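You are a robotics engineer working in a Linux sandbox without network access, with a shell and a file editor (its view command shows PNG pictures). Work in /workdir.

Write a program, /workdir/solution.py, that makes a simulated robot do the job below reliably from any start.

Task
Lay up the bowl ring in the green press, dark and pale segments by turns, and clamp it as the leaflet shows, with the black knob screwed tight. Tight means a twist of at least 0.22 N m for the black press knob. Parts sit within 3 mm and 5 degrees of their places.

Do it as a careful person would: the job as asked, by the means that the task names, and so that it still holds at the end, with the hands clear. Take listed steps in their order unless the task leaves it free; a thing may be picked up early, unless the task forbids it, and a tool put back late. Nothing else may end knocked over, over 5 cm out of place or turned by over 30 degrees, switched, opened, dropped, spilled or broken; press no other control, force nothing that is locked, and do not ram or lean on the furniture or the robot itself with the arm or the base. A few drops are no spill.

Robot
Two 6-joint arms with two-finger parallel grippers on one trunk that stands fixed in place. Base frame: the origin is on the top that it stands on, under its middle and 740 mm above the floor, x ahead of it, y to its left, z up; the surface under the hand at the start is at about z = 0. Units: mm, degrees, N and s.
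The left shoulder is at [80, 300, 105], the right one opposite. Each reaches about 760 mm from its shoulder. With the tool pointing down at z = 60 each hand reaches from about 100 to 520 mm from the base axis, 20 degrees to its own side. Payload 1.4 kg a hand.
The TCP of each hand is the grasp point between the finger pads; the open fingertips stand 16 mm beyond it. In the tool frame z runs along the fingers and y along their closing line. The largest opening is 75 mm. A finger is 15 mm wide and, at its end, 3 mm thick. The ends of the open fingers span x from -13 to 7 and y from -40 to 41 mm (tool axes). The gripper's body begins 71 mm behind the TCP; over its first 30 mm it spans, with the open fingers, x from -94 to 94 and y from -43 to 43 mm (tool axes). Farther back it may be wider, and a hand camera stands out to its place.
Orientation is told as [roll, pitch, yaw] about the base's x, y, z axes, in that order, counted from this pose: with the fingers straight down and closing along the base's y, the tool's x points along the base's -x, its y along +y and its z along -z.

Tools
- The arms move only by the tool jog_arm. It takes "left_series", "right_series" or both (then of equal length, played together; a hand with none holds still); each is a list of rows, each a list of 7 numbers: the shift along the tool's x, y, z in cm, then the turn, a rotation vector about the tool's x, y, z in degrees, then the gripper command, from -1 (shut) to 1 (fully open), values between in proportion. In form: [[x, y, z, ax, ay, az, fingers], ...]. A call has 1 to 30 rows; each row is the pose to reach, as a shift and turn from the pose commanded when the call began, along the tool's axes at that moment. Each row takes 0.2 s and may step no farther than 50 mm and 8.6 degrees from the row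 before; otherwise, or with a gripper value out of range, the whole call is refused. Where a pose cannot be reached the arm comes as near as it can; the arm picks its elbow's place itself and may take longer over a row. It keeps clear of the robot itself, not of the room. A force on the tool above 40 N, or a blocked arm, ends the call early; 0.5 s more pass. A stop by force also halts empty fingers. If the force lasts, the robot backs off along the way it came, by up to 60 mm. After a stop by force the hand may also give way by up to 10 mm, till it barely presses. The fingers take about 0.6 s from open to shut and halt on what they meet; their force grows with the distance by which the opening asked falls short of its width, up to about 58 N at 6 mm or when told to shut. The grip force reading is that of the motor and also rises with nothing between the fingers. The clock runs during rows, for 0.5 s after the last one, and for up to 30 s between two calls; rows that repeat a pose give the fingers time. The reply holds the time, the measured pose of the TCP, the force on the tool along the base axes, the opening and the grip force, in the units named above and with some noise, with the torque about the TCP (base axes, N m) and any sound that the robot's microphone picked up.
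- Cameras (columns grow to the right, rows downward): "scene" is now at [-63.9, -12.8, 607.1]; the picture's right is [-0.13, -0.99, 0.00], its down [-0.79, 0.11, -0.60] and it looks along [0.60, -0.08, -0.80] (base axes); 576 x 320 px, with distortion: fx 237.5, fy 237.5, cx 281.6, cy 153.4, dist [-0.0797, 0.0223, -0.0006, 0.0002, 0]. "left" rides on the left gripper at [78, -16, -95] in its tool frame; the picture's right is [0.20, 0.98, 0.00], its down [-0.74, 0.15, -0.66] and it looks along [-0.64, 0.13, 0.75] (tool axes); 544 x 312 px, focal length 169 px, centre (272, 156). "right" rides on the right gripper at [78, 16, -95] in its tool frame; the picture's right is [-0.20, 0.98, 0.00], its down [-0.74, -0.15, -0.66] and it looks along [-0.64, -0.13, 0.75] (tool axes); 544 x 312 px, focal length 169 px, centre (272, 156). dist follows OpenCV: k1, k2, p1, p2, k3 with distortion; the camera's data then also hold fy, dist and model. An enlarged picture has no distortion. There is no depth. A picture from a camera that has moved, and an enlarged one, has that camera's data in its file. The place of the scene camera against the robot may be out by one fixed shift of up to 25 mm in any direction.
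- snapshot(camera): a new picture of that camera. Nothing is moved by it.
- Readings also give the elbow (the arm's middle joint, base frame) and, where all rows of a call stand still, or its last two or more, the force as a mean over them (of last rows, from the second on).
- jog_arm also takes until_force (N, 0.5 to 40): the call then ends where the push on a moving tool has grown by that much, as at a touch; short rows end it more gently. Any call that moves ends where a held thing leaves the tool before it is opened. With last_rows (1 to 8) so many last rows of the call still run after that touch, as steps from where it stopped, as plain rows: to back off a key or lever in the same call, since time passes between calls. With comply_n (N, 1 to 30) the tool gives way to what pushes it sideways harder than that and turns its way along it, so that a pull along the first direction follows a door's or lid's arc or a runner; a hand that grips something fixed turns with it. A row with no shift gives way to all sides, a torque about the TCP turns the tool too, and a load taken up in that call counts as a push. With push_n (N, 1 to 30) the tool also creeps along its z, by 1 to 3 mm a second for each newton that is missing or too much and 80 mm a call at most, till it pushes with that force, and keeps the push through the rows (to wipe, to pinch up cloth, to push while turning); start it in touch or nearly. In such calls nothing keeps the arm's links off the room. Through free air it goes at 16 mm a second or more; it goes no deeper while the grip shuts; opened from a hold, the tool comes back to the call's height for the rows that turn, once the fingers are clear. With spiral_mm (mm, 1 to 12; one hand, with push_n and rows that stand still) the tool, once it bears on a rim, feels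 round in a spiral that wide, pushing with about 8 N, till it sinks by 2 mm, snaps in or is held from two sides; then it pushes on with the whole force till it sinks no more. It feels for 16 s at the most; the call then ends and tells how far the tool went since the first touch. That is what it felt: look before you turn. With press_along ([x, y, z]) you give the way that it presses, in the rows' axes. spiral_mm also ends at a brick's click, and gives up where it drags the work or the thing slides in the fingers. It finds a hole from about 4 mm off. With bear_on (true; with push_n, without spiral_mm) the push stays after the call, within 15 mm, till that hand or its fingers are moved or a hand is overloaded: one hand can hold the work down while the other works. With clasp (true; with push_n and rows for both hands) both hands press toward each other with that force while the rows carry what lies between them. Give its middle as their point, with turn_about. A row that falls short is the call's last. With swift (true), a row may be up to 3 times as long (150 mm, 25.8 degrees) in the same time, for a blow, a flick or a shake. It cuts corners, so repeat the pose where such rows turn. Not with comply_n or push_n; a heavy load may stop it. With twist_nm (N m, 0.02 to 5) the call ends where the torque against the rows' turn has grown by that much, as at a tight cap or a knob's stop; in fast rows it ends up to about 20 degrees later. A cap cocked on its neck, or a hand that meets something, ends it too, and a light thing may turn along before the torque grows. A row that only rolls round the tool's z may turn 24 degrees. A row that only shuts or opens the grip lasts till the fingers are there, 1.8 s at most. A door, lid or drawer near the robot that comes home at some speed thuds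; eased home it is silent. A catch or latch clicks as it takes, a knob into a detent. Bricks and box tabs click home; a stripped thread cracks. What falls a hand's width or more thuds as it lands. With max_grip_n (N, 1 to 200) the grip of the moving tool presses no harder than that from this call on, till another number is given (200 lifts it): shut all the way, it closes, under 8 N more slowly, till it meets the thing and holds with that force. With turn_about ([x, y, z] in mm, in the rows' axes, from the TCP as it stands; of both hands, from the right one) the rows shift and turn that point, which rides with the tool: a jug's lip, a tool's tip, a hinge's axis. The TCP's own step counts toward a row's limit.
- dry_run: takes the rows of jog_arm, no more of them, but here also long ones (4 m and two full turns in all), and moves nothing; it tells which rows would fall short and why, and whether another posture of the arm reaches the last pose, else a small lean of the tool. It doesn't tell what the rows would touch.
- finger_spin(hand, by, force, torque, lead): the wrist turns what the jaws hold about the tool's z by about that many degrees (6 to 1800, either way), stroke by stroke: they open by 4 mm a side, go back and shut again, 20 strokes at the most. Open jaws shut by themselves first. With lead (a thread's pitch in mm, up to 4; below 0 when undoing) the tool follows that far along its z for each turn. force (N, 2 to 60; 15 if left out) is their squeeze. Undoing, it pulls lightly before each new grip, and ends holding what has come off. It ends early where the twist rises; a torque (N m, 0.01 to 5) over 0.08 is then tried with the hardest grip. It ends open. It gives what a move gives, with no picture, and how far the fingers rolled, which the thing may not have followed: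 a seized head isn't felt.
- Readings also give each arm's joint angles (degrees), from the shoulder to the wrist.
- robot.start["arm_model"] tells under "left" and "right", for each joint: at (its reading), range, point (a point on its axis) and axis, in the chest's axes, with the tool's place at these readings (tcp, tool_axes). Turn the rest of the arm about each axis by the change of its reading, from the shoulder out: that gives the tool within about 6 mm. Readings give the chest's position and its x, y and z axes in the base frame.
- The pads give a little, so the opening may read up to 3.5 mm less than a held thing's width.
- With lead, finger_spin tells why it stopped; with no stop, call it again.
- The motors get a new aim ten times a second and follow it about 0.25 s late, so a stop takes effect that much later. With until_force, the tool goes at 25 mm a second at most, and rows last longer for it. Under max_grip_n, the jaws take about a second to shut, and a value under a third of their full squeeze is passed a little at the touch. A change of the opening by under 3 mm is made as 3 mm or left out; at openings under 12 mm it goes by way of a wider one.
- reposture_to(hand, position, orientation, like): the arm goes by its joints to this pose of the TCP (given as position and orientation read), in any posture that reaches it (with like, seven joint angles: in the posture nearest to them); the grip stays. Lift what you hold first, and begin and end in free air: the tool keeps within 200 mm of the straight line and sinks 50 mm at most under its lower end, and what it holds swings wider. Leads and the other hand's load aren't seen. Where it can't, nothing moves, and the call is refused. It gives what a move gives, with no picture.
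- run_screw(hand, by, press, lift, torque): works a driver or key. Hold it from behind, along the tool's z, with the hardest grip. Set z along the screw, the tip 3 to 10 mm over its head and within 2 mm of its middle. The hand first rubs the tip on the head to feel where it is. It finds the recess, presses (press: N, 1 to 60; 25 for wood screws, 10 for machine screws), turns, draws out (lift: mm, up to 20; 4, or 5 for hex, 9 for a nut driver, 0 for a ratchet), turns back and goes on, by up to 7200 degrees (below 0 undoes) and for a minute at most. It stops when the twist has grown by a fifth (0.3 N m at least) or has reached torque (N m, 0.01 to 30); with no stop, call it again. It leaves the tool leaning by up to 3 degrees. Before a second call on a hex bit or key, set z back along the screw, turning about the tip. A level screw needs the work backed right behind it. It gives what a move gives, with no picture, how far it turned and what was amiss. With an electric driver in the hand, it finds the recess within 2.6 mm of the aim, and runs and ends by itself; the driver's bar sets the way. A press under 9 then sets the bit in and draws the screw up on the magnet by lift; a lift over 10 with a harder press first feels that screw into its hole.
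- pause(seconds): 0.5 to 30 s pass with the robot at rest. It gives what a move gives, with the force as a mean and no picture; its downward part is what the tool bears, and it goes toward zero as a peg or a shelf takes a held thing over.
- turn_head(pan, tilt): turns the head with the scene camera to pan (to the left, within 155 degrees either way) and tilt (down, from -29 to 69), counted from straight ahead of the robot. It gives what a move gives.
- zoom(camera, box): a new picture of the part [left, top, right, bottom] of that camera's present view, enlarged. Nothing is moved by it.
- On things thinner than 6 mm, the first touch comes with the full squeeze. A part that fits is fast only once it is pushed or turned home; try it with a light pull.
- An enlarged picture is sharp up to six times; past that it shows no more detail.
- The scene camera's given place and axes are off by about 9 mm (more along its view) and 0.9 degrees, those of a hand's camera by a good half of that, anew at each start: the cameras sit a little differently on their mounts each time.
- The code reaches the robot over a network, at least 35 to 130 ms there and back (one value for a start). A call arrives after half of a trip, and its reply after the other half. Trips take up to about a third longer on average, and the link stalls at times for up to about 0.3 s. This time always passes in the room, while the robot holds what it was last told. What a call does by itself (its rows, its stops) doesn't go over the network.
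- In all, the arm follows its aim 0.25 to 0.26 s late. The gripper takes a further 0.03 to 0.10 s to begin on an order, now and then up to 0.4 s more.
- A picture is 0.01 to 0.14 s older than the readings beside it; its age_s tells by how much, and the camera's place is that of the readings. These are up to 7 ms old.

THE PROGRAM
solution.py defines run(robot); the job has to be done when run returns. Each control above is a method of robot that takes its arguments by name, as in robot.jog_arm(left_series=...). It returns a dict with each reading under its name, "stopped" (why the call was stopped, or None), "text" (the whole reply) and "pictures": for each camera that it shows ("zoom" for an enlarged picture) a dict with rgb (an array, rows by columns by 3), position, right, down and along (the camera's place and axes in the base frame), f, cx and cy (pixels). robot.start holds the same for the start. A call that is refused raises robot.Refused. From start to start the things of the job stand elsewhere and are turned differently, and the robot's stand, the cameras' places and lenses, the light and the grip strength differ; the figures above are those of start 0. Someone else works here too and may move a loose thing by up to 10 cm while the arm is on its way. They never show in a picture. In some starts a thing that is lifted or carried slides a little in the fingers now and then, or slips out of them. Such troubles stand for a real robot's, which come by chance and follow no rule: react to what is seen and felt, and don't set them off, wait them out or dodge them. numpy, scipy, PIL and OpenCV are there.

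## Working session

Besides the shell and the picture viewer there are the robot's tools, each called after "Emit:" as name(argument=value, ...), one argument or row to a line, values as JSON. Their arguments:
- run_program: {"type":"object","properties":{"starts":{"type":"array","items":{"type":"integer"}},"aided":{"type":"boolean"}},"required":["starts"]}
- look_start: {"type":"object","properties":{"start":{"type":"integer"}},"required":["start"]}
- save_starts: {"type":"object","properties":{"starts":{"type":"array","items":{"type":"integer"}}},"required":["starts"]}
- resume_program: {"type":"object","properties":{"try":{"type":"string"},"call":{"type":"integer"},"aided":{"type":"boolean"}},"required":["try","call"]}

Start 0 reads:
t: 0.0
left_position: [397.2, 292.9, 112.7]
left_orientation: [-0.9, 0.6, 0.2]
left_ft_force: [0.6, -0.6, 0.0]
left_wrist_torque: [-0.03, 0.01, 0.0]
left_opening: 75.0
left_finger_force: 0.1
left_joint angles: [0.6, 25.1, 0.0, 76.8, 78.7, 89.1, 0.8]
left_elbow: [192.1, 298.9, 344.1]
right_position: [398.5, -293.3, 120.8]
right_orientation: [0.9, 1.1, -0.4]
right_ft_force: [-0.3, 0.1, 0.5]
right_wrist_torque: [0.0, 0.0, 0.01]
right_opening: 75.0
right_finger_force: 0.1
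right_joint angles: [0.6, 25.9, 0.0, 73.8, 81.4, 89.1, 1.0]
right_elbow: [194.9, -299.0, 342.2]
chest position: [-0.0, 0.1, 105.1]
chest axes: [[1.0, 0.0, 0.0], [0.0, 1.0, 0.0], [0.0, 0.0, 1.0]]
head pan, tilt: [-7.6, 52.9]
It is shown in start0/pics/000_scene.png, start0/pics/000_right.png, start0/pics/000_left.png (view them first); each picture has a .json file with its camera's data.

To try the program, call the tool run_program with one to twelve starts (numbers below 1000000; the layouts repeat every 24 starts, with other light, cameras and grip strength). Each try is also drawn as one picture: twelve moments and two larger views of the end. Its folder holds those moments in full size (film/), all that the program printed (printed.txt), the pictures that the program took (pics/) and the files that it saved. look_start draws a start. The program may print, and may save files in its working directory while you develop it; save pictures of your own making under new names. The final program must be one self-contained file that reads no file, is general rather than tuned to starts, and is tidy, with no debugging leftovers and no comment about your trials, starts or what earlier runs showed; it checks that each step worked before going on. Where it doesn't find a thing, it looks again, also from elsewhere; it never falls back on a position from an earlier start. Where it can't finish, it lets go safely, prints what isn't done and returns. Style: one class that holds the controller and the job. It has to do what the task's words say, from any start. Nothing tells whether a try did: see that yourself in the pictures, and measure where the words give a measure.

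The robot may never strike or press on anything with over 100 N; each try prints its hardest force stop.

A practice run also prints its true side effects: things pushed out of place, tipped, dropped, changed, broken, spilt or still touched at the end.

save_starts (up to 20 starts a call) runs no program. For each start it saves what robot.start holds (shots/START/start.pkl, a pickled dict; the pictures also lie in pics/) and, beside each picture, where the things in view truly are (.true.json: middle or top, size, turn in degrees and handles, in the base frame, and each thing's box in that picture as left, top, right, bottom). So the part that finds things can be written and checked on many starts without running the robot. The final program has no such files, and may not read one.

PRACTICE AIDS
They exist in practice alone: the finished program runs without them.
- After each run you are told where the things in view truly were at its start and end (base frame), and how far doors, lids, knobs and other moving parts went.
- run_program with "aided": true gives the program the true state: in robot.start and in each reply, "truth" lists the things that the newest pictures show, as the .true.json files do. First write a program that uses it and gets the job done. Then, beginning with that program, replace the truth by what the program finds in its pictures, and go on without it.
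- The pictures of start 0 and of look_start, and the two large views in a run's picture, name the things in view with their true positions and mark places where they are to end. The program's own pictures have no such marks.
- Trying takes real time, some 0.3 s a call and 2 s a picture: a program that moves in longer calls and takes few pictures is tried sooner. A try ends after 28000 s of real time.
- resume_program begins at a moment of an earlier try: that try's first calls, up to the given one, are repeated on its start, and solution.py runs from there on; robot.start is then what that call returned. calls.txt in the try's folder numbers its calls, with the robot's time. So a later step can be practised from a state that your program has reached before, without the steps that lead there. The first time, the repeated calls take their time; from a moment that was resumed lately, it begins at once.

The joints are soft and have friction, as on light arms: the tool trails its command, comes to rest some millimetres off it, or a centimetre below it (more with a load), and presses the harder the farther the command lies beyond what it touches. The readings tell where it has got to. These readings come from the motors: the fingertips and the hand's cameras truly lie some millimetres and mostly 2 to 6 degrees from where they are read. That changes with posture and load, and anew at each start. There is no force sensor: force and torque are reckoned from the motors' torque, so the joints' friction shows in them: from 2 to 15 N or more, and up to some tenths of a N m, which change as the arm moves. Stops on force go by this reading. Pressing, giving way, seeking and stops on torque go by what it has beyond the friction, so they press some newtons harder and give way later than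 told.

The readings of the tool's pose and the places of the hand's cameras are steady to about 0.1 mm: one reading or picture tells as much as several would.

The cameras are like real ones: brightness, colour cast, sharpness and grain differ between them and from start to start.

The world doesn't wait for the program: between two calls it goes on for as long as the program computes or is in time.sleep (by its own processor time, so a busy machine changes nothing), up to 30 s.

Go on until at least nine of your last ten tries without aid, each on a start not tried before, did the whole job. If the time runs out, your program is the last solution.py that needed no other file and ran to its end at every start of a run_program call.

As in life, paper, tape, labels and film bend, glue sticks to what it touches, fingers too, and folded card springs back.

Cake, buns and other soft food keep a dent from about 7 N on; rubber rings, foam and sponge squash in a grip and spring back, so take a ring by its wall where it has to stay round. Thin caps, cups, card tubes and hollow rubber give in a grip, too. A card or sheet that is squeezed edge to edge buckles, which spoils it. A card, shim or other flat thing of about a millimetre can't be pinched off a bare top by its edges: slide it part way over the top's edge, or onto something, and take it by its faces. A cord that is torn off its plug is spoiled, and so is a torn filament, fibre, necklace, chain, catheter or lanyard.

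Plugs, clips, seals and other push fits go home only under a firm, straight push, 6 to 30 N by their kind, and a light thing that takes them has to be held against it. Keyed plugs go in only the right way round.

```bash
cd /workdir; ls -laR . | head -50; for f in start0/pics/*.json; do echo $f; cat $f; echo; done; nproc; free -g; python3 -V
```

```text
.:
total 16
drwxr-xr-x  4 agent agent 4096 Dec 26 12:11 .
drwxr-xr-x 22 root  root  4096 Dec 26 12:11 ..
drwxr-xr-x  2 agent agent 4096 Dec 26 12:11 pics
drwxr-xr-x  3 agent agent 4096 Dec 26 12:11 start0

./pics:
total 8
drwxr-xr-x 2 agent agent 4096 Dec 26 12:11 .
drwxr-xr-x 4 agent agent 4096 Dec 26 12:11 ..

./start0:
total 12
drwxr-xr-x 3 agent agent 4096 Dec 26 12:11 .
drwxr-xr-x 4 agent agent 4096 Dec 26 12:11 ..
drwxr-xr-x 2 agent agent 4096 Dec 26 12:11 pics

./start0/pics:
total 828
drwxr-xr-x 2 agent agent   4096 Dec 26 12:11 .
drwxr-xr-x 3 agent agent   4096 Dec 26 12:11 ..
-rw-r--r-- 1 agent agent    196 Jan  1  1970 000_left.json
-rw-r--r-- 1 agent agent 268037 Jan  1  1970 000_left.png
-rw-r--r-- 1 agent agent    195 Jan  1  1970 000_right.json
-rw-r--r-- 1 agent agent 255863 Jan  1  1970 000_right.png
-rw-r--r-- 1 agent agent    274 Jan  1  1970 000_scene.json
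-rw-r--r-- 1 agent agent 298354 Jan  1  1970 000_scene.png
start0/pics/000_left.json
{"position": [320.6, 277.5, 208.8], "right": [-0.2068, 0.9783, -0.0146], "down": [0.7449, 0.1671, 0.6459], "along": [0.6343, 0.1227, -0.7632], "f": 169.1, "cx": 272.0, "cy": 156.0, "age_s": 0.054}
start0/pics/000_right.json
{"position": [322.8, -278.2, 216.5], "right": [0.21, 0.9776, 0.0105], "down": [0.7496, -0.1679, 0.6403], "along": [0.6277, -0.1266, -0.7681], "f": 169.1, "cx": 272.0, "cy": 156.0, "age_s": 0.027}
start0/pics/000_scene.json
{"position": [-63.9, -12.8, 607.1], "right": [-0.1321, -0.9912, 0.0], "down": [-0.7911, 0.1054, -0.6026], "along": [0.5973, -0.0796, -0.798], "f": 237.5, "cx": 281.6, "cy": 153.4, "fy": 237.5, "dist": [-0.0797, 0.0223, -0.0006, 0.0002, 0], "model": "radial", "age_s": 0.036}
2
               total        used        free      shared  buff/cache   available
Mem:               3           0           3           0           0           3
Swap:              0           0           0
Python 3.13.15
```

View /workdir/start0/pics/000_scene.png

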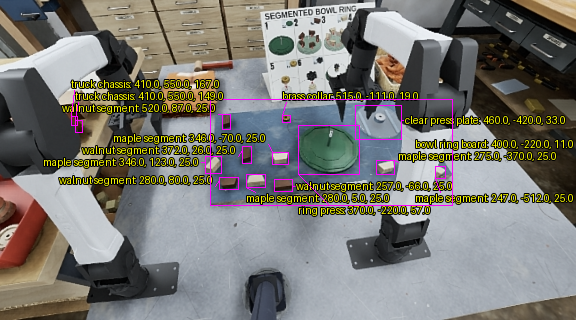

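View /workdir/start0/pics/000_right.png

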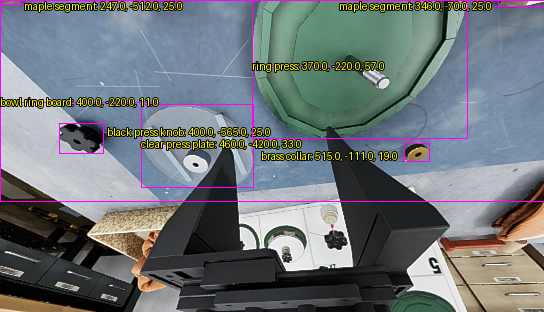

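View /workdir/start0/pics/000_left.png

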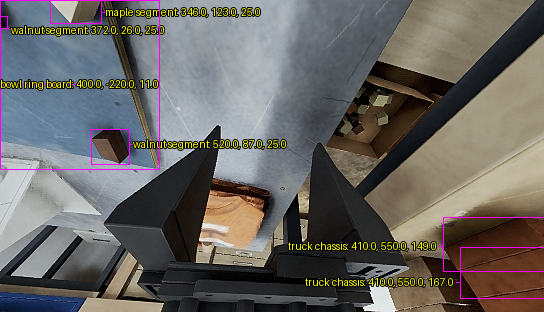

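Emit:
save_starts(
  starts=[0,1,2,3,4,5,6,7,8,9,10,11,12,13,14,15,16,17,18,19],
)

```text
shots/0: start.pkl, pics/000_scene.true.json, pics/000_right.true.json, pics/000_left.true.json
shots/1: start.pkl, pics/000_scene.true.json, pics/000_right.true.json, pics/000_left.true.json
shots/2: start.pkl, pics/000_scene.true.json, pics/000_right.true.json, pics/000_left.true.json
shots/3: start.pkl, pics/000_scene.true.json, pics/000_right.true.json, pics/000_left.true.json
shots/4: start.pkl, pics/000_scene.true.json, pics/000_right.true.json, pics/000_left.true.json
shots/5: start.pkl, pics/000_scene.true.json, pics/000_right.true.json, pics/000_left.true.json
shots/6: start.pkl, pics/000_scene.true.json, pics/000_right.true.json, pics/000_left.true.json
shots/7: start.pkl, pics/000_scene.true.json, pics/000_right.true.json, pics/000_left.true.json
shots/8: start.pkl, pics/000_scene.true.json, pics/000_right.true.json, pics/000_left.true.json
shots/9: start.pkl, pics/000_scene.true.json, pics/000_right.true.json, pics/000_left.true.json
shots/10: start.pkl, pics/000_scene.true.json, pics/000_right.true.json, pics/000_left.true.json
shots/11: start.pkl, pics/000_scene.true.json, pics/000_right.true.json, pics/000_left.true.json
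shots/12: start.pkl, pics/000_scene.true.json, pics/000_right.true.json, pics/000_left.true.json
shots/13: start.pkl, pics/000_scene.true.json, pics/000_right.true.json, pics/000_left.true.json
shots/14: start.pkl, pics/000_scene.true.json, pics/000_right.true.json, pics/000_left.true.json
shots/15: start.pkl, pics/000_scene.true.json, pics/000_right.true.json, pics/000_left.true.json
shots/16: start.pkl, pics/000_scene.true.json, pics/000_right.true.json, pics/000_left.true.json
shots/17: start.pkl, pics/000_scene.true.json, pics/000_right.true.json, pics/000_left.true.json
shots/18: start.pkl, pics/000_scene.true.json, pics/000_right.true.json, pics/000_left.true.json
shots/19: start.pkl, pics/000_scene.true.json, pics/000_right.true.json, pics/000_left.true.json
```

Emit:
save_starts(
  starts=[20,21,22,23],
)

```text
shots/20: start.pkl, pics/000_scene.true.json, pics/000_right.true.json, pics/000_left.true.json
shots/21: start.pkl, pics/000_scene.true.json, pics/000_right.true.json, pics/000_left.true.json
shots/22: start.pkl, pics/000_scene.true.json, pics/000_right.true.json, pics/000_left.true.json
shots/23: start.pkl, pics/000_scene.true.json, pics/000_right.true.json, pics/000_left.true.json
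```

```bash
cd /workdir; ls -R shots/0; cat shots/0/pics/000_scene.true.json; echo; cat shots/0/pics/000_right.true.json; echo; python3 -c "
import pickle
d=pickle.load(open('shots/0/start.pkl','rb'))
for k,v in d.items():
    if k=='pictures':
        for c,p in v.items(): print(c,{a:(b.shape if hasattr(b,'shape') else b) for a,b in p.items()})
    else: print(k,':',v)
"; pip list 2>/dev/null
```

```text
shots/0:
pics
start.pkl

shots/0/pics:
000_left.json
000_left.png
000_left.true.json
000_right.json
000_right.png
000_right.true.json
000_scene.json
000_scene.png
000_scene.true.json
{"time_s": 0.0, "things": [{"name": "walnut segment", "centre": [280.0, 80.0, 25.0], "size": [48.0, 22.0, 22.0], "yaw": -90.0, "tilt": 0, "foot_top_z": [14.0, 36.0], "box": [219, 177, 238, 189]}, {"name": "maple segment", "centre": [280.0, 5.0, 25.0], "size": [48.0, 22.0, 22.0], "yaw": 90.0, "tilt": 0, "foot_top_z": [14.0, 36.0], "box": [246, 174, 265, 187]}, {"name": "walnut segment", "centre": [257.0, -66.0, 25.0], "size": [48.0, 22.0, 22.0], "yaw": 91.0, "tilt": 0, "foot_top_z": [14.0, 36.0], "box": [274, 179, 292, 191]}, {"name": "maple segment", "centre": [346.0, 123.0, 25.0], "size": [48.0, 22.0, 22.0], "yaw": -38.0, "tilt": 0, "foot_top_z": [14.0, 36.0], "box": [205, 156, 221, 173]}, {"name": "walnut segment", "centre": [372.0, 26.0, 25.0], "size": [48.0, 22.0, 22.0], "yaw": -4.0, "tilt": 0, "foot_top_z": [14.0, 36.0], "box": [242, 146, 251, 163]}, {"name": "maple segment", "centre": [346.0, -70.0, 25.0], "size": [48.0, 22.0, 22.0], "yaw": -90.0, "tilt": 0, "foot_top_z": [14.0, 36.0], "box": [272, 152, 288, 164]}, {"name": "walnut segment", "centre": [520.0, 87.0, 25.0], "size": [48.0, 22.0, 22.0], "yaw": -1.0, "tilt": 0, "foot_top_z": [14.0, 36.0], "box": [222, 114, 230, 129]}, {"name":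 "maple segment", "centre": [275.0, -370.0, 25.0], "size": [48.0, 22.0, 22.0], "yaw": -82.0, "tilt": 0, "foot_top_z": [14.0, 36.0], "box": [376, 160, 394, 174]}, {"name": "maple segment", "centre": [247.0, -512.0, 25.0], "size": [48.0, 22.0, 22.0], "yaw": -140.0, "tilt": 0, "foot_top_z": [14.0, 36.0], "box": [435, 166, 445, 178]}, {"name": "clear press plate", "centre": [460.0, -420.0, 33.0], "size": [156.0, 156.0, 24.0], "yaw": -90.0, "tilt": 0, "foot_top_z": [21.0, 45.0], "box": [355, 105, 401, 139]}, {"name": "brass collar", "centre": [515.0, -111.0, 19.0], "size": [26.0, 26.0, 10.0], "yaw": 126.0, "tilt": 0, "foot_top_z": [14.0, 24.0], "box": [282, 115, 290, 122]}, {"name": "black press knob", "centre": [400.0, -565.0, 25.0], "size": [44.0, 40.0, 22.0], "yaw": -176.0, "tilt": 0, "foot_top_z": [14.0, 36.0]}, {"name": "ring press", "centre": [370.0, -220.0, 57.0], "size": [184.0, 184.0, 86.0], "yaw": -90.0, "tilt": 0, "foot_top_z": [14.0, 100.0], "box": [298, 125, 359, 174]}, {"name": "bowl ring board", "centre": [400.0, -220.0, 11.0], "size": [700.0, 340.0, 21.0], "yaw": -90.0, "tilt": 0, "foot_top_z": [0.0, 21.0], "box": [210, 99, 452, 205]}, {"name": "truck chassis", "centre": [410.0, 550.0, 149.0], "size": [170.0, 60.0, 18.0], "yaw": 92.0, "tilt": 0, "foot_top_z": [140.0, 158.0], "box": [75, 120, 82, 132]}, {"name": "truck chassis", "centre": [410.0, 550.0, 167.0], "size": [170.0, 60.0, 18.0], "yaw": 91.0, "tilt": 0, "foot_top_z": [158.0, 176.0], "box": [71, 116, 77, 125]}]}
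{"time_s": 0.0, "things": [{"name": "walnut segment", "centre": [280.0, 80.0, 25.0], "size": [48.0, 22.0, 22.0], "yaw": -90.0, "tilt": 0, "foot_top_z": [14.0, 36.0]}, {"name": "maple segment", "centre": [280.0, 5.0, 25.0], "size": [48.0, 22.0, 22.0], "yaw": 90.0, "tilt": 0, "foot_top_z": [14.0, 36.0]}, {"name": "walnut segment", "centre": [257.0, -66.0, 25.0], "size": [48.0, 22.0, 22.0], "yaw": 91.0, "tilt": 0, "foot_top_z": [14.0, 36.0]}, {"name": "maple segment", "centre": [346.0, 123.0, 25.0], "size": [48.0, 22.0, 22.0], "yaw": -38.0, "tilt": 0, "foot_top_z": [14.0, 36.0]}, {"name": "walnut segment", "centre": [372.0, 26.0, 25.0], "size": [48.0, 22.0, 22.0], "yaw": -4.0, "tilt": 0, "foot_top_z": [14.0, 36.0]}, {"name": "maple segment", "centre": [346.0, -70.0, 25.0], "size": [48.0, 22.0, 22.0], "yaw": -90.0, "tilt": 0, "foot_top_z": [14.0, 36.0], "box": [498, 0, 544, 6]}, {"name": "walnut segment", "centre": [520.0, 87.0, 25.0], "size": [48.0, 22.0, 22.0], "yaw": -1.0, "tilt": 0, "foot_top_z": [14.0, 36.0]}, {"name": "maple segment", "centre": [275.0, -370.0, 25.0], "size": [48.0, 22.0, 22.0], "yaw": -82.0, "tilt": 0, "foot_top_z": [14.0, 36.0]}, {"name": "maple segment", "centre": [247.0, -512.0, 25.0], "size": [48.0, 22.0, 22.0], "yaw": -140.0, "tilt": 0, "foot_top_z": [14.0, 36.0], "box": [0, 0, 20, 4]}, {"name": "clear press plate", "centre": [460.0, -420.0, 33.0], "size": [156.0, 156.0, 24.0], "yaw": -90.0, "tilt": 0, "foot_top_z": [21.0, 45.0], "box": [141, 104, 253, 187]}, {"name": "brass collar", "centre": [515.0, -111.0, 19.0], "size": [26.0, 26.0, 10.0], "yaw": 126.0, "tilt": 0, "foot_top_z": [14.0, 24.0], "box": [404, 143, 429, 161]}, {"name": "black press knob", "centre": [400.0, -565.0, 25.0], "size": [44.0, 40.0, 22.0], "yaw": -176.0, "tilt": 0, "foot_top_z":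 [14.0, 36.0], "box": [59, 123, 103, 153]}, {"name": "ring press", "centre": [370.0, -220.0, 57.0], "size": [184.0, 184.0, 86.0], "yaw": -90.0, "tilt": 0, "foot_top_z": [14.0, 100.0], "box": [252, 0, 467, 138]}, {"name": "bowl ring board", "centre": [400.0, -220.0, 11.0], "size": [700.0, 340.0, 21.0], "yaw": -90.0, "tilt": 0, "foot_top_z": [0.0, 21.0], "box": [0, 0, 544, 201]}, {"name": "truck chassis", "centre": [410.0, 550.0, 149.0], "size": [170.0, 60.0, 18.0], "yaw": 92.0, "tilt": 0, "foot_top_z": [140.0, 158.0]}, {"name": "truck chassis", "centre": [410.0, 550.0, 167.0], "size": [170.0, 60.0, 18.0], "yaw": 91.0, "tilt": 0, "foot_top_z": [158.0, 176.0]}]}
stopped : None
text : t: 0.0
left_position: [397.2, 292.9, 112.7]
left_orientation: [-0.9, 0.6, 0.2]
left_ft_force: [0.6, -0.6, 0.0]
left_wrist_torque: [-0.03, 0.01, 0.0]
left_opening: 75.0
left_finger_force: 0.1
left_joint angles: [0.6, 25.1, 0.0, 76.8, 78.7, 89.1, 0.8]
left_elbow: [192.1, 298.9, 344.1]
right_position: [398.5, -293.3, 120.8]
right_orientation: [0.9, 1.1, -0.4]
right_ft_force: [-0.3, 0.1, 0.5]
right_wrist_torque: [0.0, 0.0, 0.01]
right_opening: 75.0
right_finger_force: 0.1
right_joint angles: [0.6, 25.9, 0.0, 73.8, 81.4, 89.1, 1.0]
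right_elbow: [194.9, -299.0, 342.2]
chest position: [-0.0, 0.1, 105.1]
chest axes: [[1.0, 0.0, 0.0], [0.0, 1.0, 0.0], [0.0, 0.0, 1.0]]
head pan, tilt: [-7.6, 52.9]
t : 0.0
left_position : [397.2, 292.9, 112.7]
left_orientation : [-0.9, 0.6, 0.2]
left_ft_force : [0.6, -0.6, 0.0]
left_wrist_torque : [-0.03, 0.01, 0.0]
left_opening : 75.0
left_finger_force : 0.1
left_joint angles : [0.6, 25.1, 0.0, 76.8, 78.7, 89.1, 0.8]
left_elbow : [192.1, 298.9, 344.1]
right_position : [398.5, -293.3, 120.8]
right_orientation : [0.9, 1.1, -0.4]
right_ft_force : [-0.3, 0.1, 0.5]
right_wrist_torque : [0.0, 0.0, 0.01]
right_opening : 75.0
right_finger_force : 0.1
right_joint angles : [0.6, 25.9, 0.0, 73.8, 81.4, 89.1, 1.0]
right_elbow : [194.9, -299.0, 342.2]
chest position : [-0.0, 0.1, 105.1]
chest axes : [[1.0, 0.0, 0.0], [0.0, 1.0, 0.0], [0.0, 0.0, 1.0]]
head pan, tilt : [-7.6, 52.9]
scene {'position': (3,), 'right': (3,), 'down': (3,), 'along': (3,), 'f': 237.5, 'cx': 281.6, 'cy': 153.4, 'fy': 237.5, 'dist': (5,), 'model': 'radial', 'age_s': 0.036, 'rgb': (320, 576, 3)}
right {'position': (3,), 'right': (3,), 'down': (3,), 'along': (3,), 'f': 169.1, 'cx': 272.0, 'cy': 156.0, 'age_s': 0.027, 'rgb': (312, 544, 3)}
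left {'position': (3,), 'right': (3,), 'down': (3,), 'along': (3,), 'f': 169.1, 'cx': 272.0, 'cy': 156.0, 'age_s': 0.054, 'rgb': (312, 544, 3)}
arm_model : {'left': {'at': [0.64, 25.08, 0.0, 76.78, 78.74, 89.07, 0.82], 'range': [[-148.0, 173.0], [-88.0, 118.0], [0.0, 0.0], [2.0, 175.0], [-88.0, 88.0], [2.0, 178.0], [-118.0, 118.0]], 'point': [[60.0, 300.0, -40.9], [80.0, 299.8, 0.0], [80.0, 299.8, 0.0], [191.9, 298.5, 239.1], [444.0, 295.7, 247.5], [482.7, 295.3, 173.1], [442.8, 295.2, 138.2]], 'axis': [[0.0, 0.0, -1.0], [0.0111, 0.9999, 0.0], [0.0, 0.0, 0.0], [0.0111, 0.9999, 0.0], [0.0111, 0.9999, 0.0], [0.9999, -0.0111, -0.0105], [0.0107, 0.0162, 0.9998]], 'slides': [False, False, False, False, False, False, False], 'tcp': [397.4, 292.9, 7.7], 'tool_axes': [[-0.9999, -0.0032, 0.0107], [-0.0034, 0.9999, -0.0161], [-0.0107, -0.0162, -0.9998]]}, 'right': {'at': [0.57, 25.93, 0.0, 73.75, 81.39, 89.08, 1.0], 'range': [[-148.0, 173.0], [-88.0, 118.0], [0.0, 0.0], [2.0, 175.0], [-88.0, 88.0], [2.0, 178.0], [-118.0, 118.0]], 'point': [[60.0, -300.0, -40.9], [80.0, -299.8, 0.0], [80.0, -299.8, 0.0], [195.4, -298.6, 237.5], [447.0, -296.2, 255.4], [485.1, -295.8, 180.7], [445.0, -295.6, 146.2]], 'axis': [[0.0, 0.0, 1.0], [-0.0099, 1.0, 0.0], [0.0, 0.0, 0.0], [-0.0099, 1.0, 0.0], [-0.0099, 1.0, 0.0], [-0.9998, -0.0099, 0.0186], [-0.0187, 0.0159, -0.9997]], 'slides': [False, False, False, False, False, False, False], 'tcp': [398.5, -293.2, 16.0], 'tool_axes': [[-0.9998, 0.0075, 0.0188], [0.0078, 0.9998, 0.0158], [-0.0187, 0.0159, -0.9997]]}}
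```

```bash
cd /workdir; mkdir -p tmp; cat > tools_view.py <<'E'
import pickle, numpy as np, cv2, sys
ims=[]
for s in range(24):
    d=pickle.load(open(f'shots/{s}/start.pkl','rb'))
    im=d['pictures']['scene']['rgb'].copy()
    cv2.putText(im,str(s),(5,25),0,1,(255,255,0),2)
    ims.append(cv2.resize(im,(576,320)))
for k in range(2):
    g=np.vstack([np.hstack(ims[k*12+r*3:k*12+r*3+3]) for r in range(4)])
    cv2.imwrite(f'tmp/grid{k}.png',g[...,::-1])
E
python3 tools_view.py; python3 -c "
import cv2,scipy,numpy; print(cv2.__version__,scipy.__version__,numpy.__version__)"; which gcc g++; python3 -c "import torch" ; python3 -c "import sklearn"; python3 -c "import matplotlib"
```

```text
4.12.0 1.16.1 2.3.5which: no gcc in (/usr/local/sbin:/usr/local/bin:/usr/sbin:/usr/bin:/sbin:/bin)
which: no g++ in (/usr/local/sbin:/usr/local/bin:/usr/sbin:/usr/bin:/sbin:/bin)
Traceback (most recent call last):
  File "<string>", line 1, in <module>
    import torch
ModuleNotFoundError: No module named 'torch'
Traceback (most recent call last):
  File "<string>", line 1, in <module>
    import sklearn
ModuleNotFoundError: No module named 'sklearn'
Traceback (most recent call last):
  File "<string>", line 1, in <module>
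    import matplotlib
ModuleNotFoundError: No module named 'matplotlib'
```

View /workdir/tmp/grid0.png

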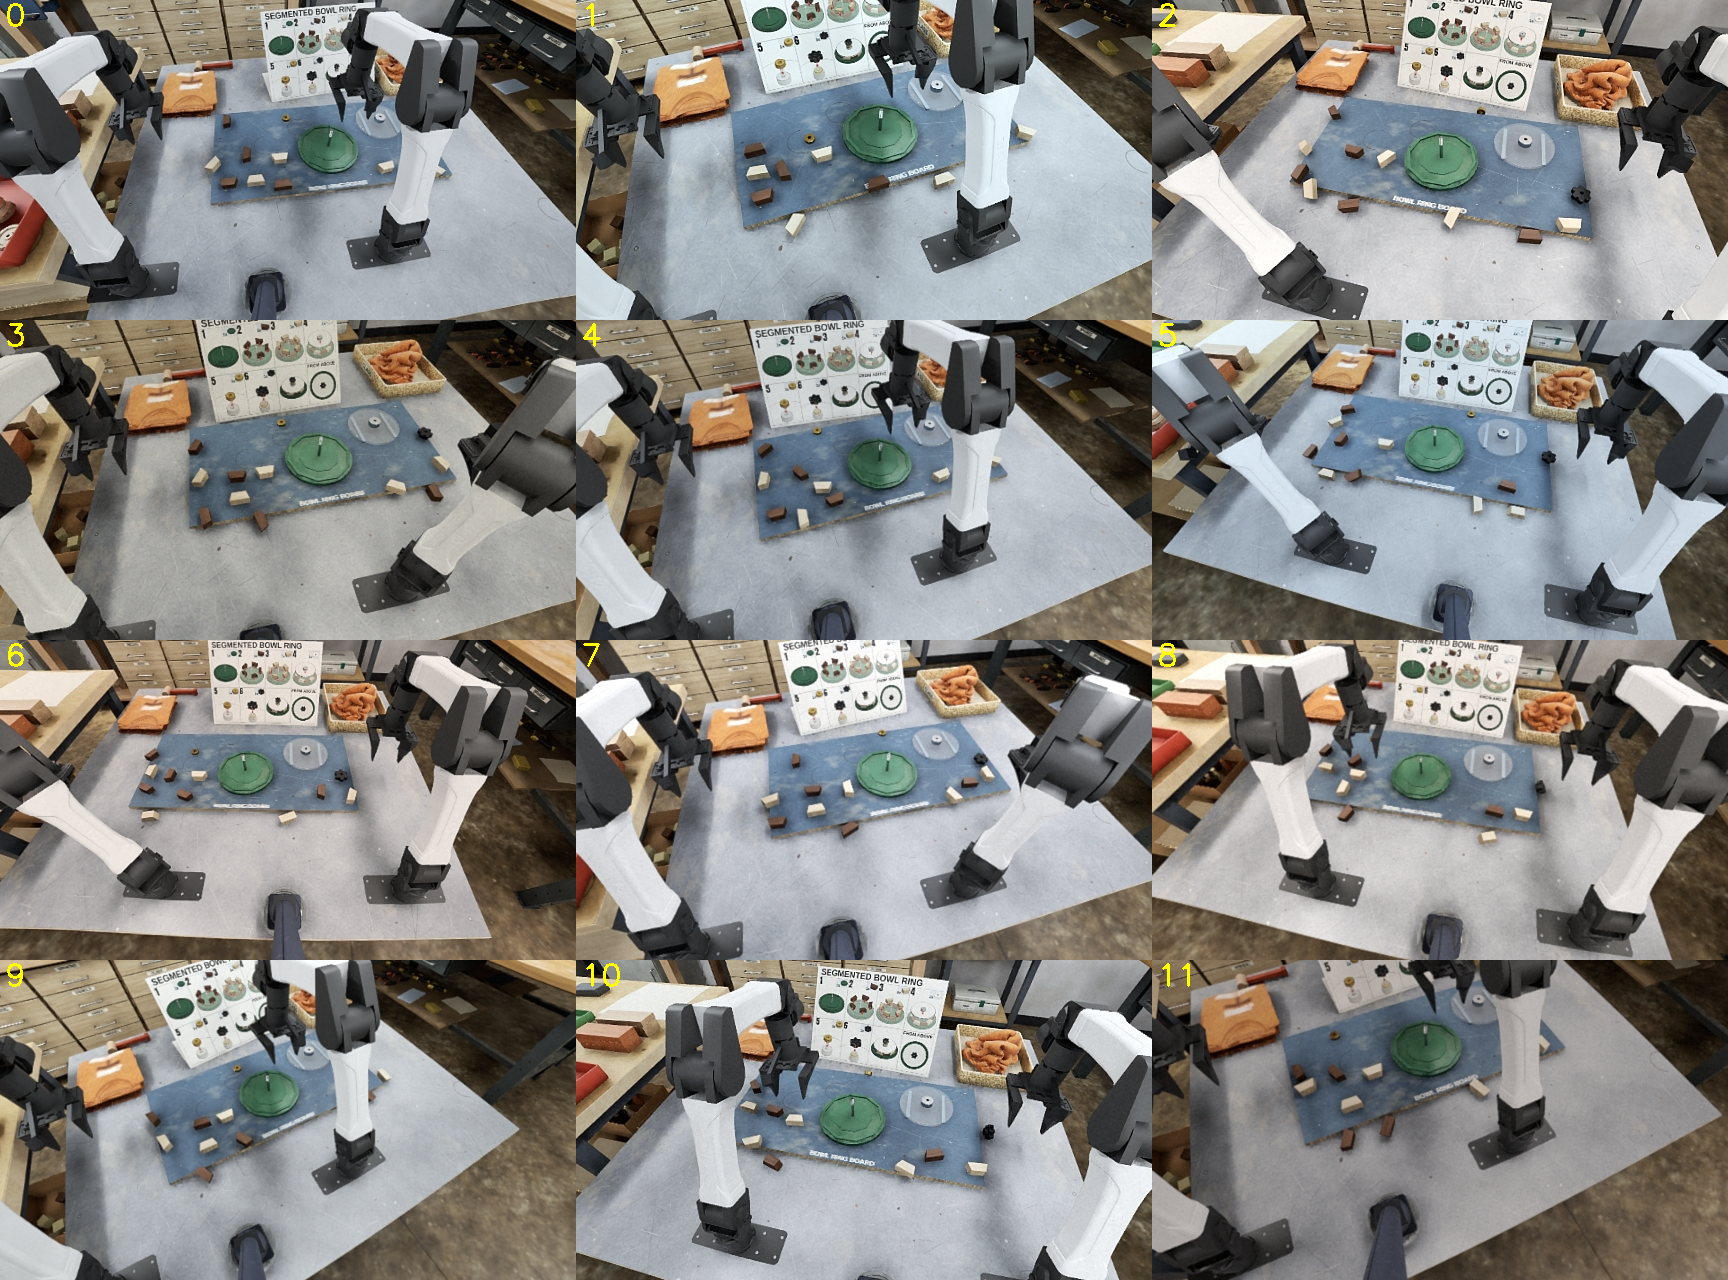

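```bash
cd /workdir; cat > solution.py <<'E'
import numpy as np, cv2
def run(robot):
    print(robot.start['text'])
    pan,tilt=robot.start['head pan, tilt']
    def z(name,box):
        r=robot.zoom(camera='scene',box=box)
        p=r['pictures']['zoom']
        print(name,p['rgb'].shape,{k:v for k,v in p.items() if k!='rgb'})
        cv2.imwrite(name+'.png',p['rgb'][...,::-1])
        return r
    r=z('press',[240,115,340,200]); print(r['text'])
    z('plate',[330,105,450,210])
    z('segs',[120,95,260,220])
    r=robot.turn_head(pan=pan-8,tilt=35); print(r['text'], r['pictures'].keys())
    r=robot.snapshot(camera='scene')
    cv2.imwrite('full.png',r['pictures']['scene']['rgb'][...,::-1])
    z('leaf',[200,60,380,200])
    z('leaf1',[210,70,300,140])
    z('leaf2',[270,70,360,140])
    z('leaf3',[210,120,300,190])
    z('leaf4',[270,120,360,190])
E
python3 - <<'E'
import json,glob
for s in range(24):
    seen={}
    for c in ['scene','left','right']:
        for t in json.load(open(f'/workdir/shots/{s}/pics/000_{c}.true.json'))['things']:
            seen[(t['name'],tuple(t['centre']))]=t
    print('==',s)
    for (n,c),t in seen.items():
        if 'truck' in n: continue
        print('  ',n,c,t['yaw'],t['size'] if 'segment' not in n else '',t['tilt'] or '')
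    if s>3: break
E
```

```text
== 0
   walnut segment (280.0, 80.0, 25.0) -90.0  
   maple segment (280.0, 5.0, 25.0) 90.0  
   walnut segment (257.0, -66.0, 25.0) 91.0  
   maple segment (346.0, 123.0, 25.0) -38.0  
   walnut segment (372.0, 26.0, 25.0) -4.0  
   maple segment (346.0, -70.0, 25.0) -90.0  
   walnut segment (520.0, 87.0, 25.0) -1.0  
   maple segment (275.0, -370.0, 25.0) -82.0  
   maple segment (247.0, -512.0, 25.0) -140.0  
   clear press plate (460.0, -420.0, 33.0) -90.0 [156.0, 156.0, 24.0] 
   brass collar (515.0, -111.0, 19.0) 126.0 [26.0, 26.0, 10.0] 
   black press knob (400.0, -565.0, 25.0) -176.0 [44.0, 40.0, 22.0] 
   ring press (370.0, -220.0, 57.0) -90.0 [184.0, 184.0, 86.0] 
   bowl ring board (400.0, -220.0, 11.0) -90.0 [700.0, 340.0, 21.0] 
== 1
   walnut segment (280.0, 80.0, 25.0) -90.0  
   maple segment (205.0, 28.0, 11.0) 139.0  
   walnut segment (234.0, -162.0, 25.0) 90.0  
   maple segment (346.0, 80.0, 25.0) 82.0  
   walnut segment (332.0, 27.0, 25.0) -171.0  
   maple segment (346.0, -70.0, 25.0) -90.0  
   walnut segment (412.0, 80.0, 25.0) 90.0  
   maple segment (202.0, -307.0, 11.0) 91.0  
   maple segment (249.0, -560.0, 25.0) -133.0  
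   clear press plate (460.0, -420.0, 33.0) -90.0 [156.0, 156.0, 24.0] 
   brass collar (408.0, -52.0, 19.0) -150.0 [26.0, 26.0, 10.0] 
   black press knob (355.0, -530.0, 25.0) -180.0 [44.0, 40.0, 22.0] 
   ring press (370.0, -220.0, 57.0) -90.0 [184.0, 184.0, 86.0] 
   bowl ring board (400.0, -220.0, 11.0) -90.0 [700.0, 340.0, 21.0] 
== 2
   walnut segment (302.0, 459.0, 25.0) 179.0  
   maple segment (268.0, 412.0, 19.0) -159.0  33
   walnut segment (251.0, 306.0, 11.0) -70.0  90
   maple segment (389.0, 493.0, 20.0) 44.0  26
   walnut segment (396.0, 355.0, 25.0) -96.0  
   maple segment (392.0, 266.0, 25.0) 147.0  
   walnut segment (528.0, 474.0, 25.0) -135.0  
   maple segment (268.0, 75.0, 21.0) 162.0  26
   walnut segment (261.0, -90.0, 11.0) 97.0  
   maple segment (295.0, -169.0, 25.0) -82.0  
   clear press plate (510.0, -70.0, 33.0) -90.0 [156.0, 156.0, 24.0] 
   brass collar (633.0, 55.0, 13.0) 91.0 [26.0, 26.0, 10.0] 90
   black press knob (376.0, -198.0, 25.0) -125.0 [44.0, 40.0, 22.0] 
   wheel tray (230.0, 920.0, 163.0) 89.0 [270.0, 200.0, 45.0] 
== 3
   walnut segment (291.0, 88.0, 25.0) 8.0  
   maple segment (330.0, 5.0, 25.0) 90.0  
   walnut segment (262.0, -38.0, 19.0) 15.0  21
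   maple segment (409.0, 97.0, 25.0) -30.0  
   walnut segment (396.0, 5.0, 25.0) -96.0  
   maple segment (396.0, -70.0, 25.0) -90.0  
   walnut segment (523.0, 109.0, 25.0) -28.0  
   maple segment (284.0, -384.0, 25.0) 56.0  
   walnut segment (255.0, -483.0, 11.0) 180.0  
   maple segment (329.0, -544.0, 25.0) 13.0  
   clear press plate (510.0, -420.0, 33.0) -90.0 [156.0, 156.0, 24.0] 
   brass collar (581.0, -149.0, 19.0) 111.0 [26.0, 26.0, 10.0] 
   black press knob (445.0, -558.0, 25.0) 170.0 [44.0, 40.0, 22.0] 
== 4
   walnut segment (280.0, 80.0, 25.0) -90.0  
   maple segment (251.0, 18.0, 25.0) -2.0  
   walnut segment (280.0, -70.0, 25.0) -82.0  
   maple segment (395.0, 103.0, 25.0) -14.0  
   walnut segment (392.0, 5.0, 25.0) -149.0  
   maple segment (328.0, -46.0, 25.0) -104.0  
   walnut segment (509.0, 95.0, 25.0) 129.0  
   maple segment (275.0, -370.0, 25.0) -82.0  
   walnut segment (272.0, -471.0, 25.0) -63.0  
   maple segment (282.0, -542.0, 25.0) -129.0  
   clear press plate (460.0, -420.0, 33.0) -90.0 [156.0, 156.0, 24.0] 
   brass collar (551.0, -74.0, 19.0) -38.0 [26.0, 26.0, 10.0] 
   black press knob (392.0, -549.0, 25.0) -92.0 [44.0, 40.0, 22.0] 
   ring press (370.0, -220.0, 57.0) -90.0 [184.0, 184.0, 86.0] 
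   bowl ring board (400.0, -220.0, 11.0) -90.0 [700.0, 340.0, 21.0] 
```

Emit:
run_program(
  starts=[2],
)

```text
start 2: the program ran to its end; ended at 2 s after 10 calls; force stops 0; side effects: none; picture: runs/003_start2/film.png
truly, at the start (base frame, mm): walnut segment middle [302.0, 459.0, 25.0], turned 179.0 degrees; maple segment middle [268.0, 412.0, 19.0], turned -159.0 degrees; walnut segment middle [251.0, 306.0, 11.0], turned -70.0 degrees; maple segment middle [389.0, 493.0, 20.0], turned 44.0 degrees; walnut segment middle [396.0, 355.0, 25.0], turned -96.0 degrees; maple segment middle [392.0, 266.0, 25.0], turned 147.0 degrees; walnut segment middle [528.0, 474.0, 25.0], turned -135.0 degrees; maple segment middle [268.0, 75.0, 21.0], turned 162.0 degrees; walnut segment middle [261.0, -90.0, 11.0], turned 97.0 degrees; maple segment middle [295.0, -169.0, 25.0], turned -82.0 degrees; clear press plate middle [510.0, -70.0, 33.0], turned -90.0 degrees; brass collar middle [633.0, 55.0, 13.0], turned 91.0 degrees; black press knob middle [376.0, -198.0, 25.0], turned -125.0 degrees; wheel tray middle [230.0, 920.0, 163.0], turned 89.0 degrees; truck chassis middle [460.0, 900.0, 149.0], turned 92.0 degrees; truck chassis middle [460.0, 900.0, 167.0], turned 91.0 degrees
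truly, at the end (base frame, mm): walnut segment middle [302.0, 459.0, 25.0], turned 179.0 degrees; maple segment middle [268.0, 412.0, 19.0], turned -159.0 degrees; walnut segment middle [251.0, 306.0, 11.0], turned -70.0 degrees; maple segment middle [389.0, 493.0, 20.0], turned 44.0 degrees; walnut segment middle [396.0, 355.0, 25.0], turned -96.0 degrees; maple segment middle [392.0, 266.0, 25.0], turned 147.0 degrees; walnut segment middle [528.0, 474.0, 25.0], turned -135.0 degrees; maple segment middle [268.0, 75.0, 21.0], turned 162.0 degrees; walnut segment middle [261.0, -90.0, 11.0], turned 97.0 degrees; maple segment middle [295.0, -169.0, 25.0], turned -82.0 degrees; clear press plate middle [510.0, -70.0, 33.0], turned -90.0 degrees; brass collar middle [633.0, 55.0, 13.0], turned 91.0 degrees; black press knob middle [376.0, -198.0, 25.0], turned -125.0 degrees; wheel tray middle [230.0, 920.0, 163.0], turned 89.0 degrees; truck chassis middle [460.0, 900.0, 149.0], turned 92.0 degrees; truck chassis middle [460.0, 900.0, 167.0], turned 91.0 degrees
cx and cy of its own
plate (320, 576, 3) {'position': array([-58.9,  22.9, 615.1]), 'right': array([ 0.22  , -0.9755,  0.    ]), 'down': array([-0.7287, -0.1643, -0.6649]), 'along': array([ 0.6486,  0.1463, -0.747 ]), 'f': 870.7, 'cx': -40.5, 'cy': 147.0, 'age_s': 0.049}
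segs (320, 576, 3) {'position': array([-58.9,  22.9, 615.1]), 'right': array([ 0.22  , -0.9755,  0.    ]), 'down': array([-0.7287, -0.1643, -0.6649]), 'along': array([ 0.6486,  0.1463, -0.747 ]), 'f': 732.4, 'cx': 521.8, 'cy': 149.1, 'age_s': 0.039}
t: 1.5
left_position: [196.0, 626.9, 111.2]
left_orientation: [0.7, 0.1, 1.1]
left_ft_force: [0.1, 0.9, -1.0]
left_wrist_torque: [-0.01, -0.03, -0.01]
left_opening: 75.1
left_finger_force: 0.1
left_joint angles: [-61.0, 22.1, 0.0, 81.3, 76.0, 90.5, -59.9]
left_elbow: [117.9, 404.0, 350.0]
right_position: [397.9, -293.0, 121.5]
right_orientation: [0.8, 1.2, -0.3]
right_ft_force: [-0.3, 0.5, 0.1]
right_wrist_torque: [0.03, -0.02, -0.03]
right_opening: 75.1
right_finger_force: 0.0
right_joint angles: [0.7, 25.9, 0.0, 73.7, 81.5, 89.2, 0.9]
right_elbow: [195.1, -298.0, 343.0]
chest position: [-0.0, 0.0, 105.1]
chest axes: [[1.0, 0.0, 0.0], [0.0, 1.0, 0.0], [0.0, 0.0, 1.0]]
head pan, tilt: [4.7, 35.0] dict_keys([])
leaf (320, 576, 3) {'position': array([-41.4,   9.7, 641.1]), 'right': array([ 0.0812, -0.9967,  0.    ]), 'down': array([-0.5722, -0.0466, -0.8188]), 'along': array([ 0.8161,  0.0665, -0.5741]), 'f': 662.1, 'cx': 268.5, 'cy': 213.7, 'age_s': 0.025}
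leaf1 (320, 576, 3) {'position': array([-41.4,   9.7, 641.1]), 'right': array([ 0.0812, -0.9967,  0.    ]), 'down': array([-0.5722, -0.0466, -0.8188]), 'along': array([ 0.8161,  0.0665, -0.5741]), 'f': 1326.6, 'cx': 409.6, 'cy': 380.6, 'age_s': 0.025}
leaf2 (320, 576, 3) {'position': array([-41.4,   9.7, 641.1]), 'right': array([ 0.0812, -0.9967,  0.    ]), 'down': array([-0.5722, -0.0466, -0.8188]), 'along': array([ 0.8161,  0.0665, -0.5741]), 'f': 1325.0, 'cx': 135.4, 'cy': 380.1, 'age_s': 0.048}
leaf3 (320, 576, 3) {'position': array([-41.4,   9.7, 641.1]), 'right': array([ 0.0812, -0.9967,  0.    ]), 'down': array([-0.5722, -0.0466, -0.8188]), 'along': array([ 0.8161,  0.0665, -0.5741]), 'f': 1335.1, 'cx': 409.7, 'cy': 152.5, 'age_s': 0.048}
leaf4 (320, 576, 3) {'position': array([-41.4,   9.7, 641.1]), 'right': array([ 0.0812, -0.9967,  0.    ]), 'down': array([-0.5722, -0.0466, -0.8188]), 'along': array([ 0.8161,  0.0665, -0.5741]), 'f': 1335.1, 'cx': 135.1, 'cy': 152.5, 'age_s': 0.038}
```

```bash
cd /workdir; ls -R runs/003_start2 | head -60; cat runs/003_start2/printed.txt | sed -n 20,60p | cut -c1-300
```

```text
runs/003_start2:
calls.txt
film
film.png
full.png
leaf.png
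leaf1.png
leaf2.png
leaf3.png
leaf4.png
pics
plate.png
press.png
printed.txt
segs.png
solution.py

runs/003_start2/film:
00_0s.png
01_0s.png
02_0s.png
03_2s.png
04_2s.png
05_2s.png
06_2s.png
07_2s.png
08_2s.png
09_2s.png
10_2s.png
11_2s.png

runs/003_start2/pics:
000_left.json
000_left.png
000_right.json
000_right.png
000_scene.json
000_scene.png
001_zoom.json
001_zoom.png
002_zoom.json
002_zoom.png
003_zoom.json
003_zoom.png
005_scene.json
005_scene.png
006_zoom.json
006_zoom.png
007_zoom.json
007_zoom.png
008_zoom.json
008_zoom.png
009_zoom.json
009_zoom.png
010_zoom.json
010_zoom.png
head pan, tilt: [12.7, 48.3]
press (320, 576, 3) {'position': array([-58.9,  22.9, 615.1]), 'right': array([ 0.22  , -0.9755,  0.    ]), 'down': array([-0.7287, -0.1643, -0.6649]), 'along': array([ 0.6486,  0.1463, -0.747 ]), 'f': 1100.9, 'cx': 256.3, 'cy': 144.3, 'age_s': 0.025}
3.75 times; it has an f, cx and cy of its own
plate (320, 576, 3) {'position': array([-58.9,  22.9, 615.1]), 'right': array([ 0.22  , -0.9755,  0.    ]), 'down': array([-0.7287, -0.1643, -0.6649]), 'along': array([ 0.6486,  0.1463, -0.747 ]), 'f': 870.7, 'cx': -40.5, 'cy': 147.0, 'age_s': 0.049}
segs (320, 576, 3) {'position': array([-58.9,  22.9, 615.1]), 'right': array([ 0.22  , -0.9755,  0.    ]), 'down': array([-0.7287, -0.1643, -0.6649]), 'along': array([ 0.6486,  0.1463, -0.747 ]), 'f': 732.4, 'cx': 521.8, 'cy': 149.1, 'age_s': 0.039}
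t: 1.5
left_position: [196.0, 626.9, 111.2]
left_orientation: [0.7, 0.1, 1.1]
left_ft_force: [0.1, 0.9, -1.0]
left_wrist_torque: [-0.01, -0.03, -0.01]
left_opening: 75.1
left_finger_force: 0.1
left_joint angles: [-61.0, 22.1, 0.0, 81.3, 76.0, 90.5, -59.9]
left_elbow: [117.9, 404.0, 350.0]
right_position: [397.9, -293.0, 121.5]
right_orientation: [0.8, 1.2, -0.3]
right_ft_force: [-0.3, 0.5, 0.1]
right_wrist_torque: [0.03, -0.02, -0.03]
right_opening: 75.1
right_finger_force: 0.0
right_joint angles: [0.7, 25.9, 0.0, 73.7, 81.5, 89.2, 0.9]
right_elbow: [195.1, -298.0, 343.0]
chest position: [-0.0, 0.0, 105.1]
chest axes: [[1.0, 0.0, 0.0], [0.0, 1.0, 0.0], [0.0, 0.0, 1.0]]
head pan, tilt: [4.7, 35.0] dict_keys([])
leaf (320, 576, 3) {'position': array([-41.4,   9.7, 641.1]), 'right': array([ 0.0812, -0.9967,  0.    ]), 'down': array([-0.5722, -0.0466, -0.8188]), 'along': array([ 0.8161,  0.0665, -0.5741]), 'f': 662.1, 'cx': 268.5, 'cy': 213.7, 'age_s': 0.025}
leaf1 (320, 576, 3) {'position': array([-41.4,   9.7, 641.1]), 'right': array([ 0.0812, -0.9967,  0.    ]), 'down': array([-0.5722, -0.0466, -0.8188]), 'along': array([ 0.8161,  0.0665, -0.5741]), 'f': 1326.6, 'cx': 409.6, 'cy': 380.6, 'age_s': 0.025}
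leaf2 (320, 576, 3) {'position': array([-41.4,   9.7, 641.1]), 'right': array([ 0.0812, -0.9967,  0.    ]), 'down': array([-0.5722, -0.0466, -0.8188]), 'along': array([ 0.8161,  0.0665, -0.5741]), 'f': 1325.0, 'cx': 135.4, 'cy': 380.1, 'age_s': 0.048}
leaf3 (320, 576, 3) {'position': array([-41.4,   9.7, 641.1]), 'right': array([ 0.0812, -0.9967,  0.    ]), 'down': array([-0.5722, -0.0466, -0.8188]), 'along': array([ 0.8161,  0.0665, -0.5741]), 'f': 1335.1, 'cx': 409.7, 'cy': 152.5, 'age_s': 0.048}
leaf4 (320, 576, 3) {'position': array([-41.4,   9.7, 641.1]), 'right': array([ 0.0812, -0.9967,  0.    ]), 'down': array([-0.5722, -0.0466, -0.8188]), 'along': array([ 0.8161,  0.0665, -0.5741]), 'f': 1335.1, 'cx': 135.1, 'cy': 152.5, 'age_s': 0.038}
```

```bash
cd /workdir; cat > mont.py <<'E'
import sys,cv2,numpy as np
# usage: mont.py out cols scale files...
out,cols,scale=sys.argv[1],int(sys.argv[2]),float(sys.argv[3])
ims=[cv2.imread(f) for f in sys.argv[4:]]
h=max(i.shape[0] for i in ims); w=max(i.shape[1] for i in ims)
P=[]
for i,f in zip(ims,sys.argv[4:]):
    c=np.zeros((h,w,3),np.uint8); c[:i.shape[0],:i.shape[1]]=i
    c=cv2.resize(c,None,fx=scale,fy=scale,interpolation=cv2.INTER_CUBIC if scale>1 else cv2.INTER_AREA)
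    cv2.putText(c,f.split('/')[-1][:-4],(3,12),0,0.4,(0,255,255),1)
    P.append(c)
while len(P)%cols: P.append(np.zeros_like(P[0]))
cv2.imwrite(out,np.vstack([np.hstack(P[r:r+cols]) for r in range(0,len(P),cols)]))
E
R=runs/003_start2; python3 mont.py tmp/m.png 2 1.5 $R/leaf.png $R/leaf1.png $R/leaf2.png $R/leaf3.png $R/leaf4.png $R/full.png;  python3 mont.py tmp/m2.png 2 1.5 $R/press.png $R/plate.png $R/segs.png
```

```text
(no output)
```

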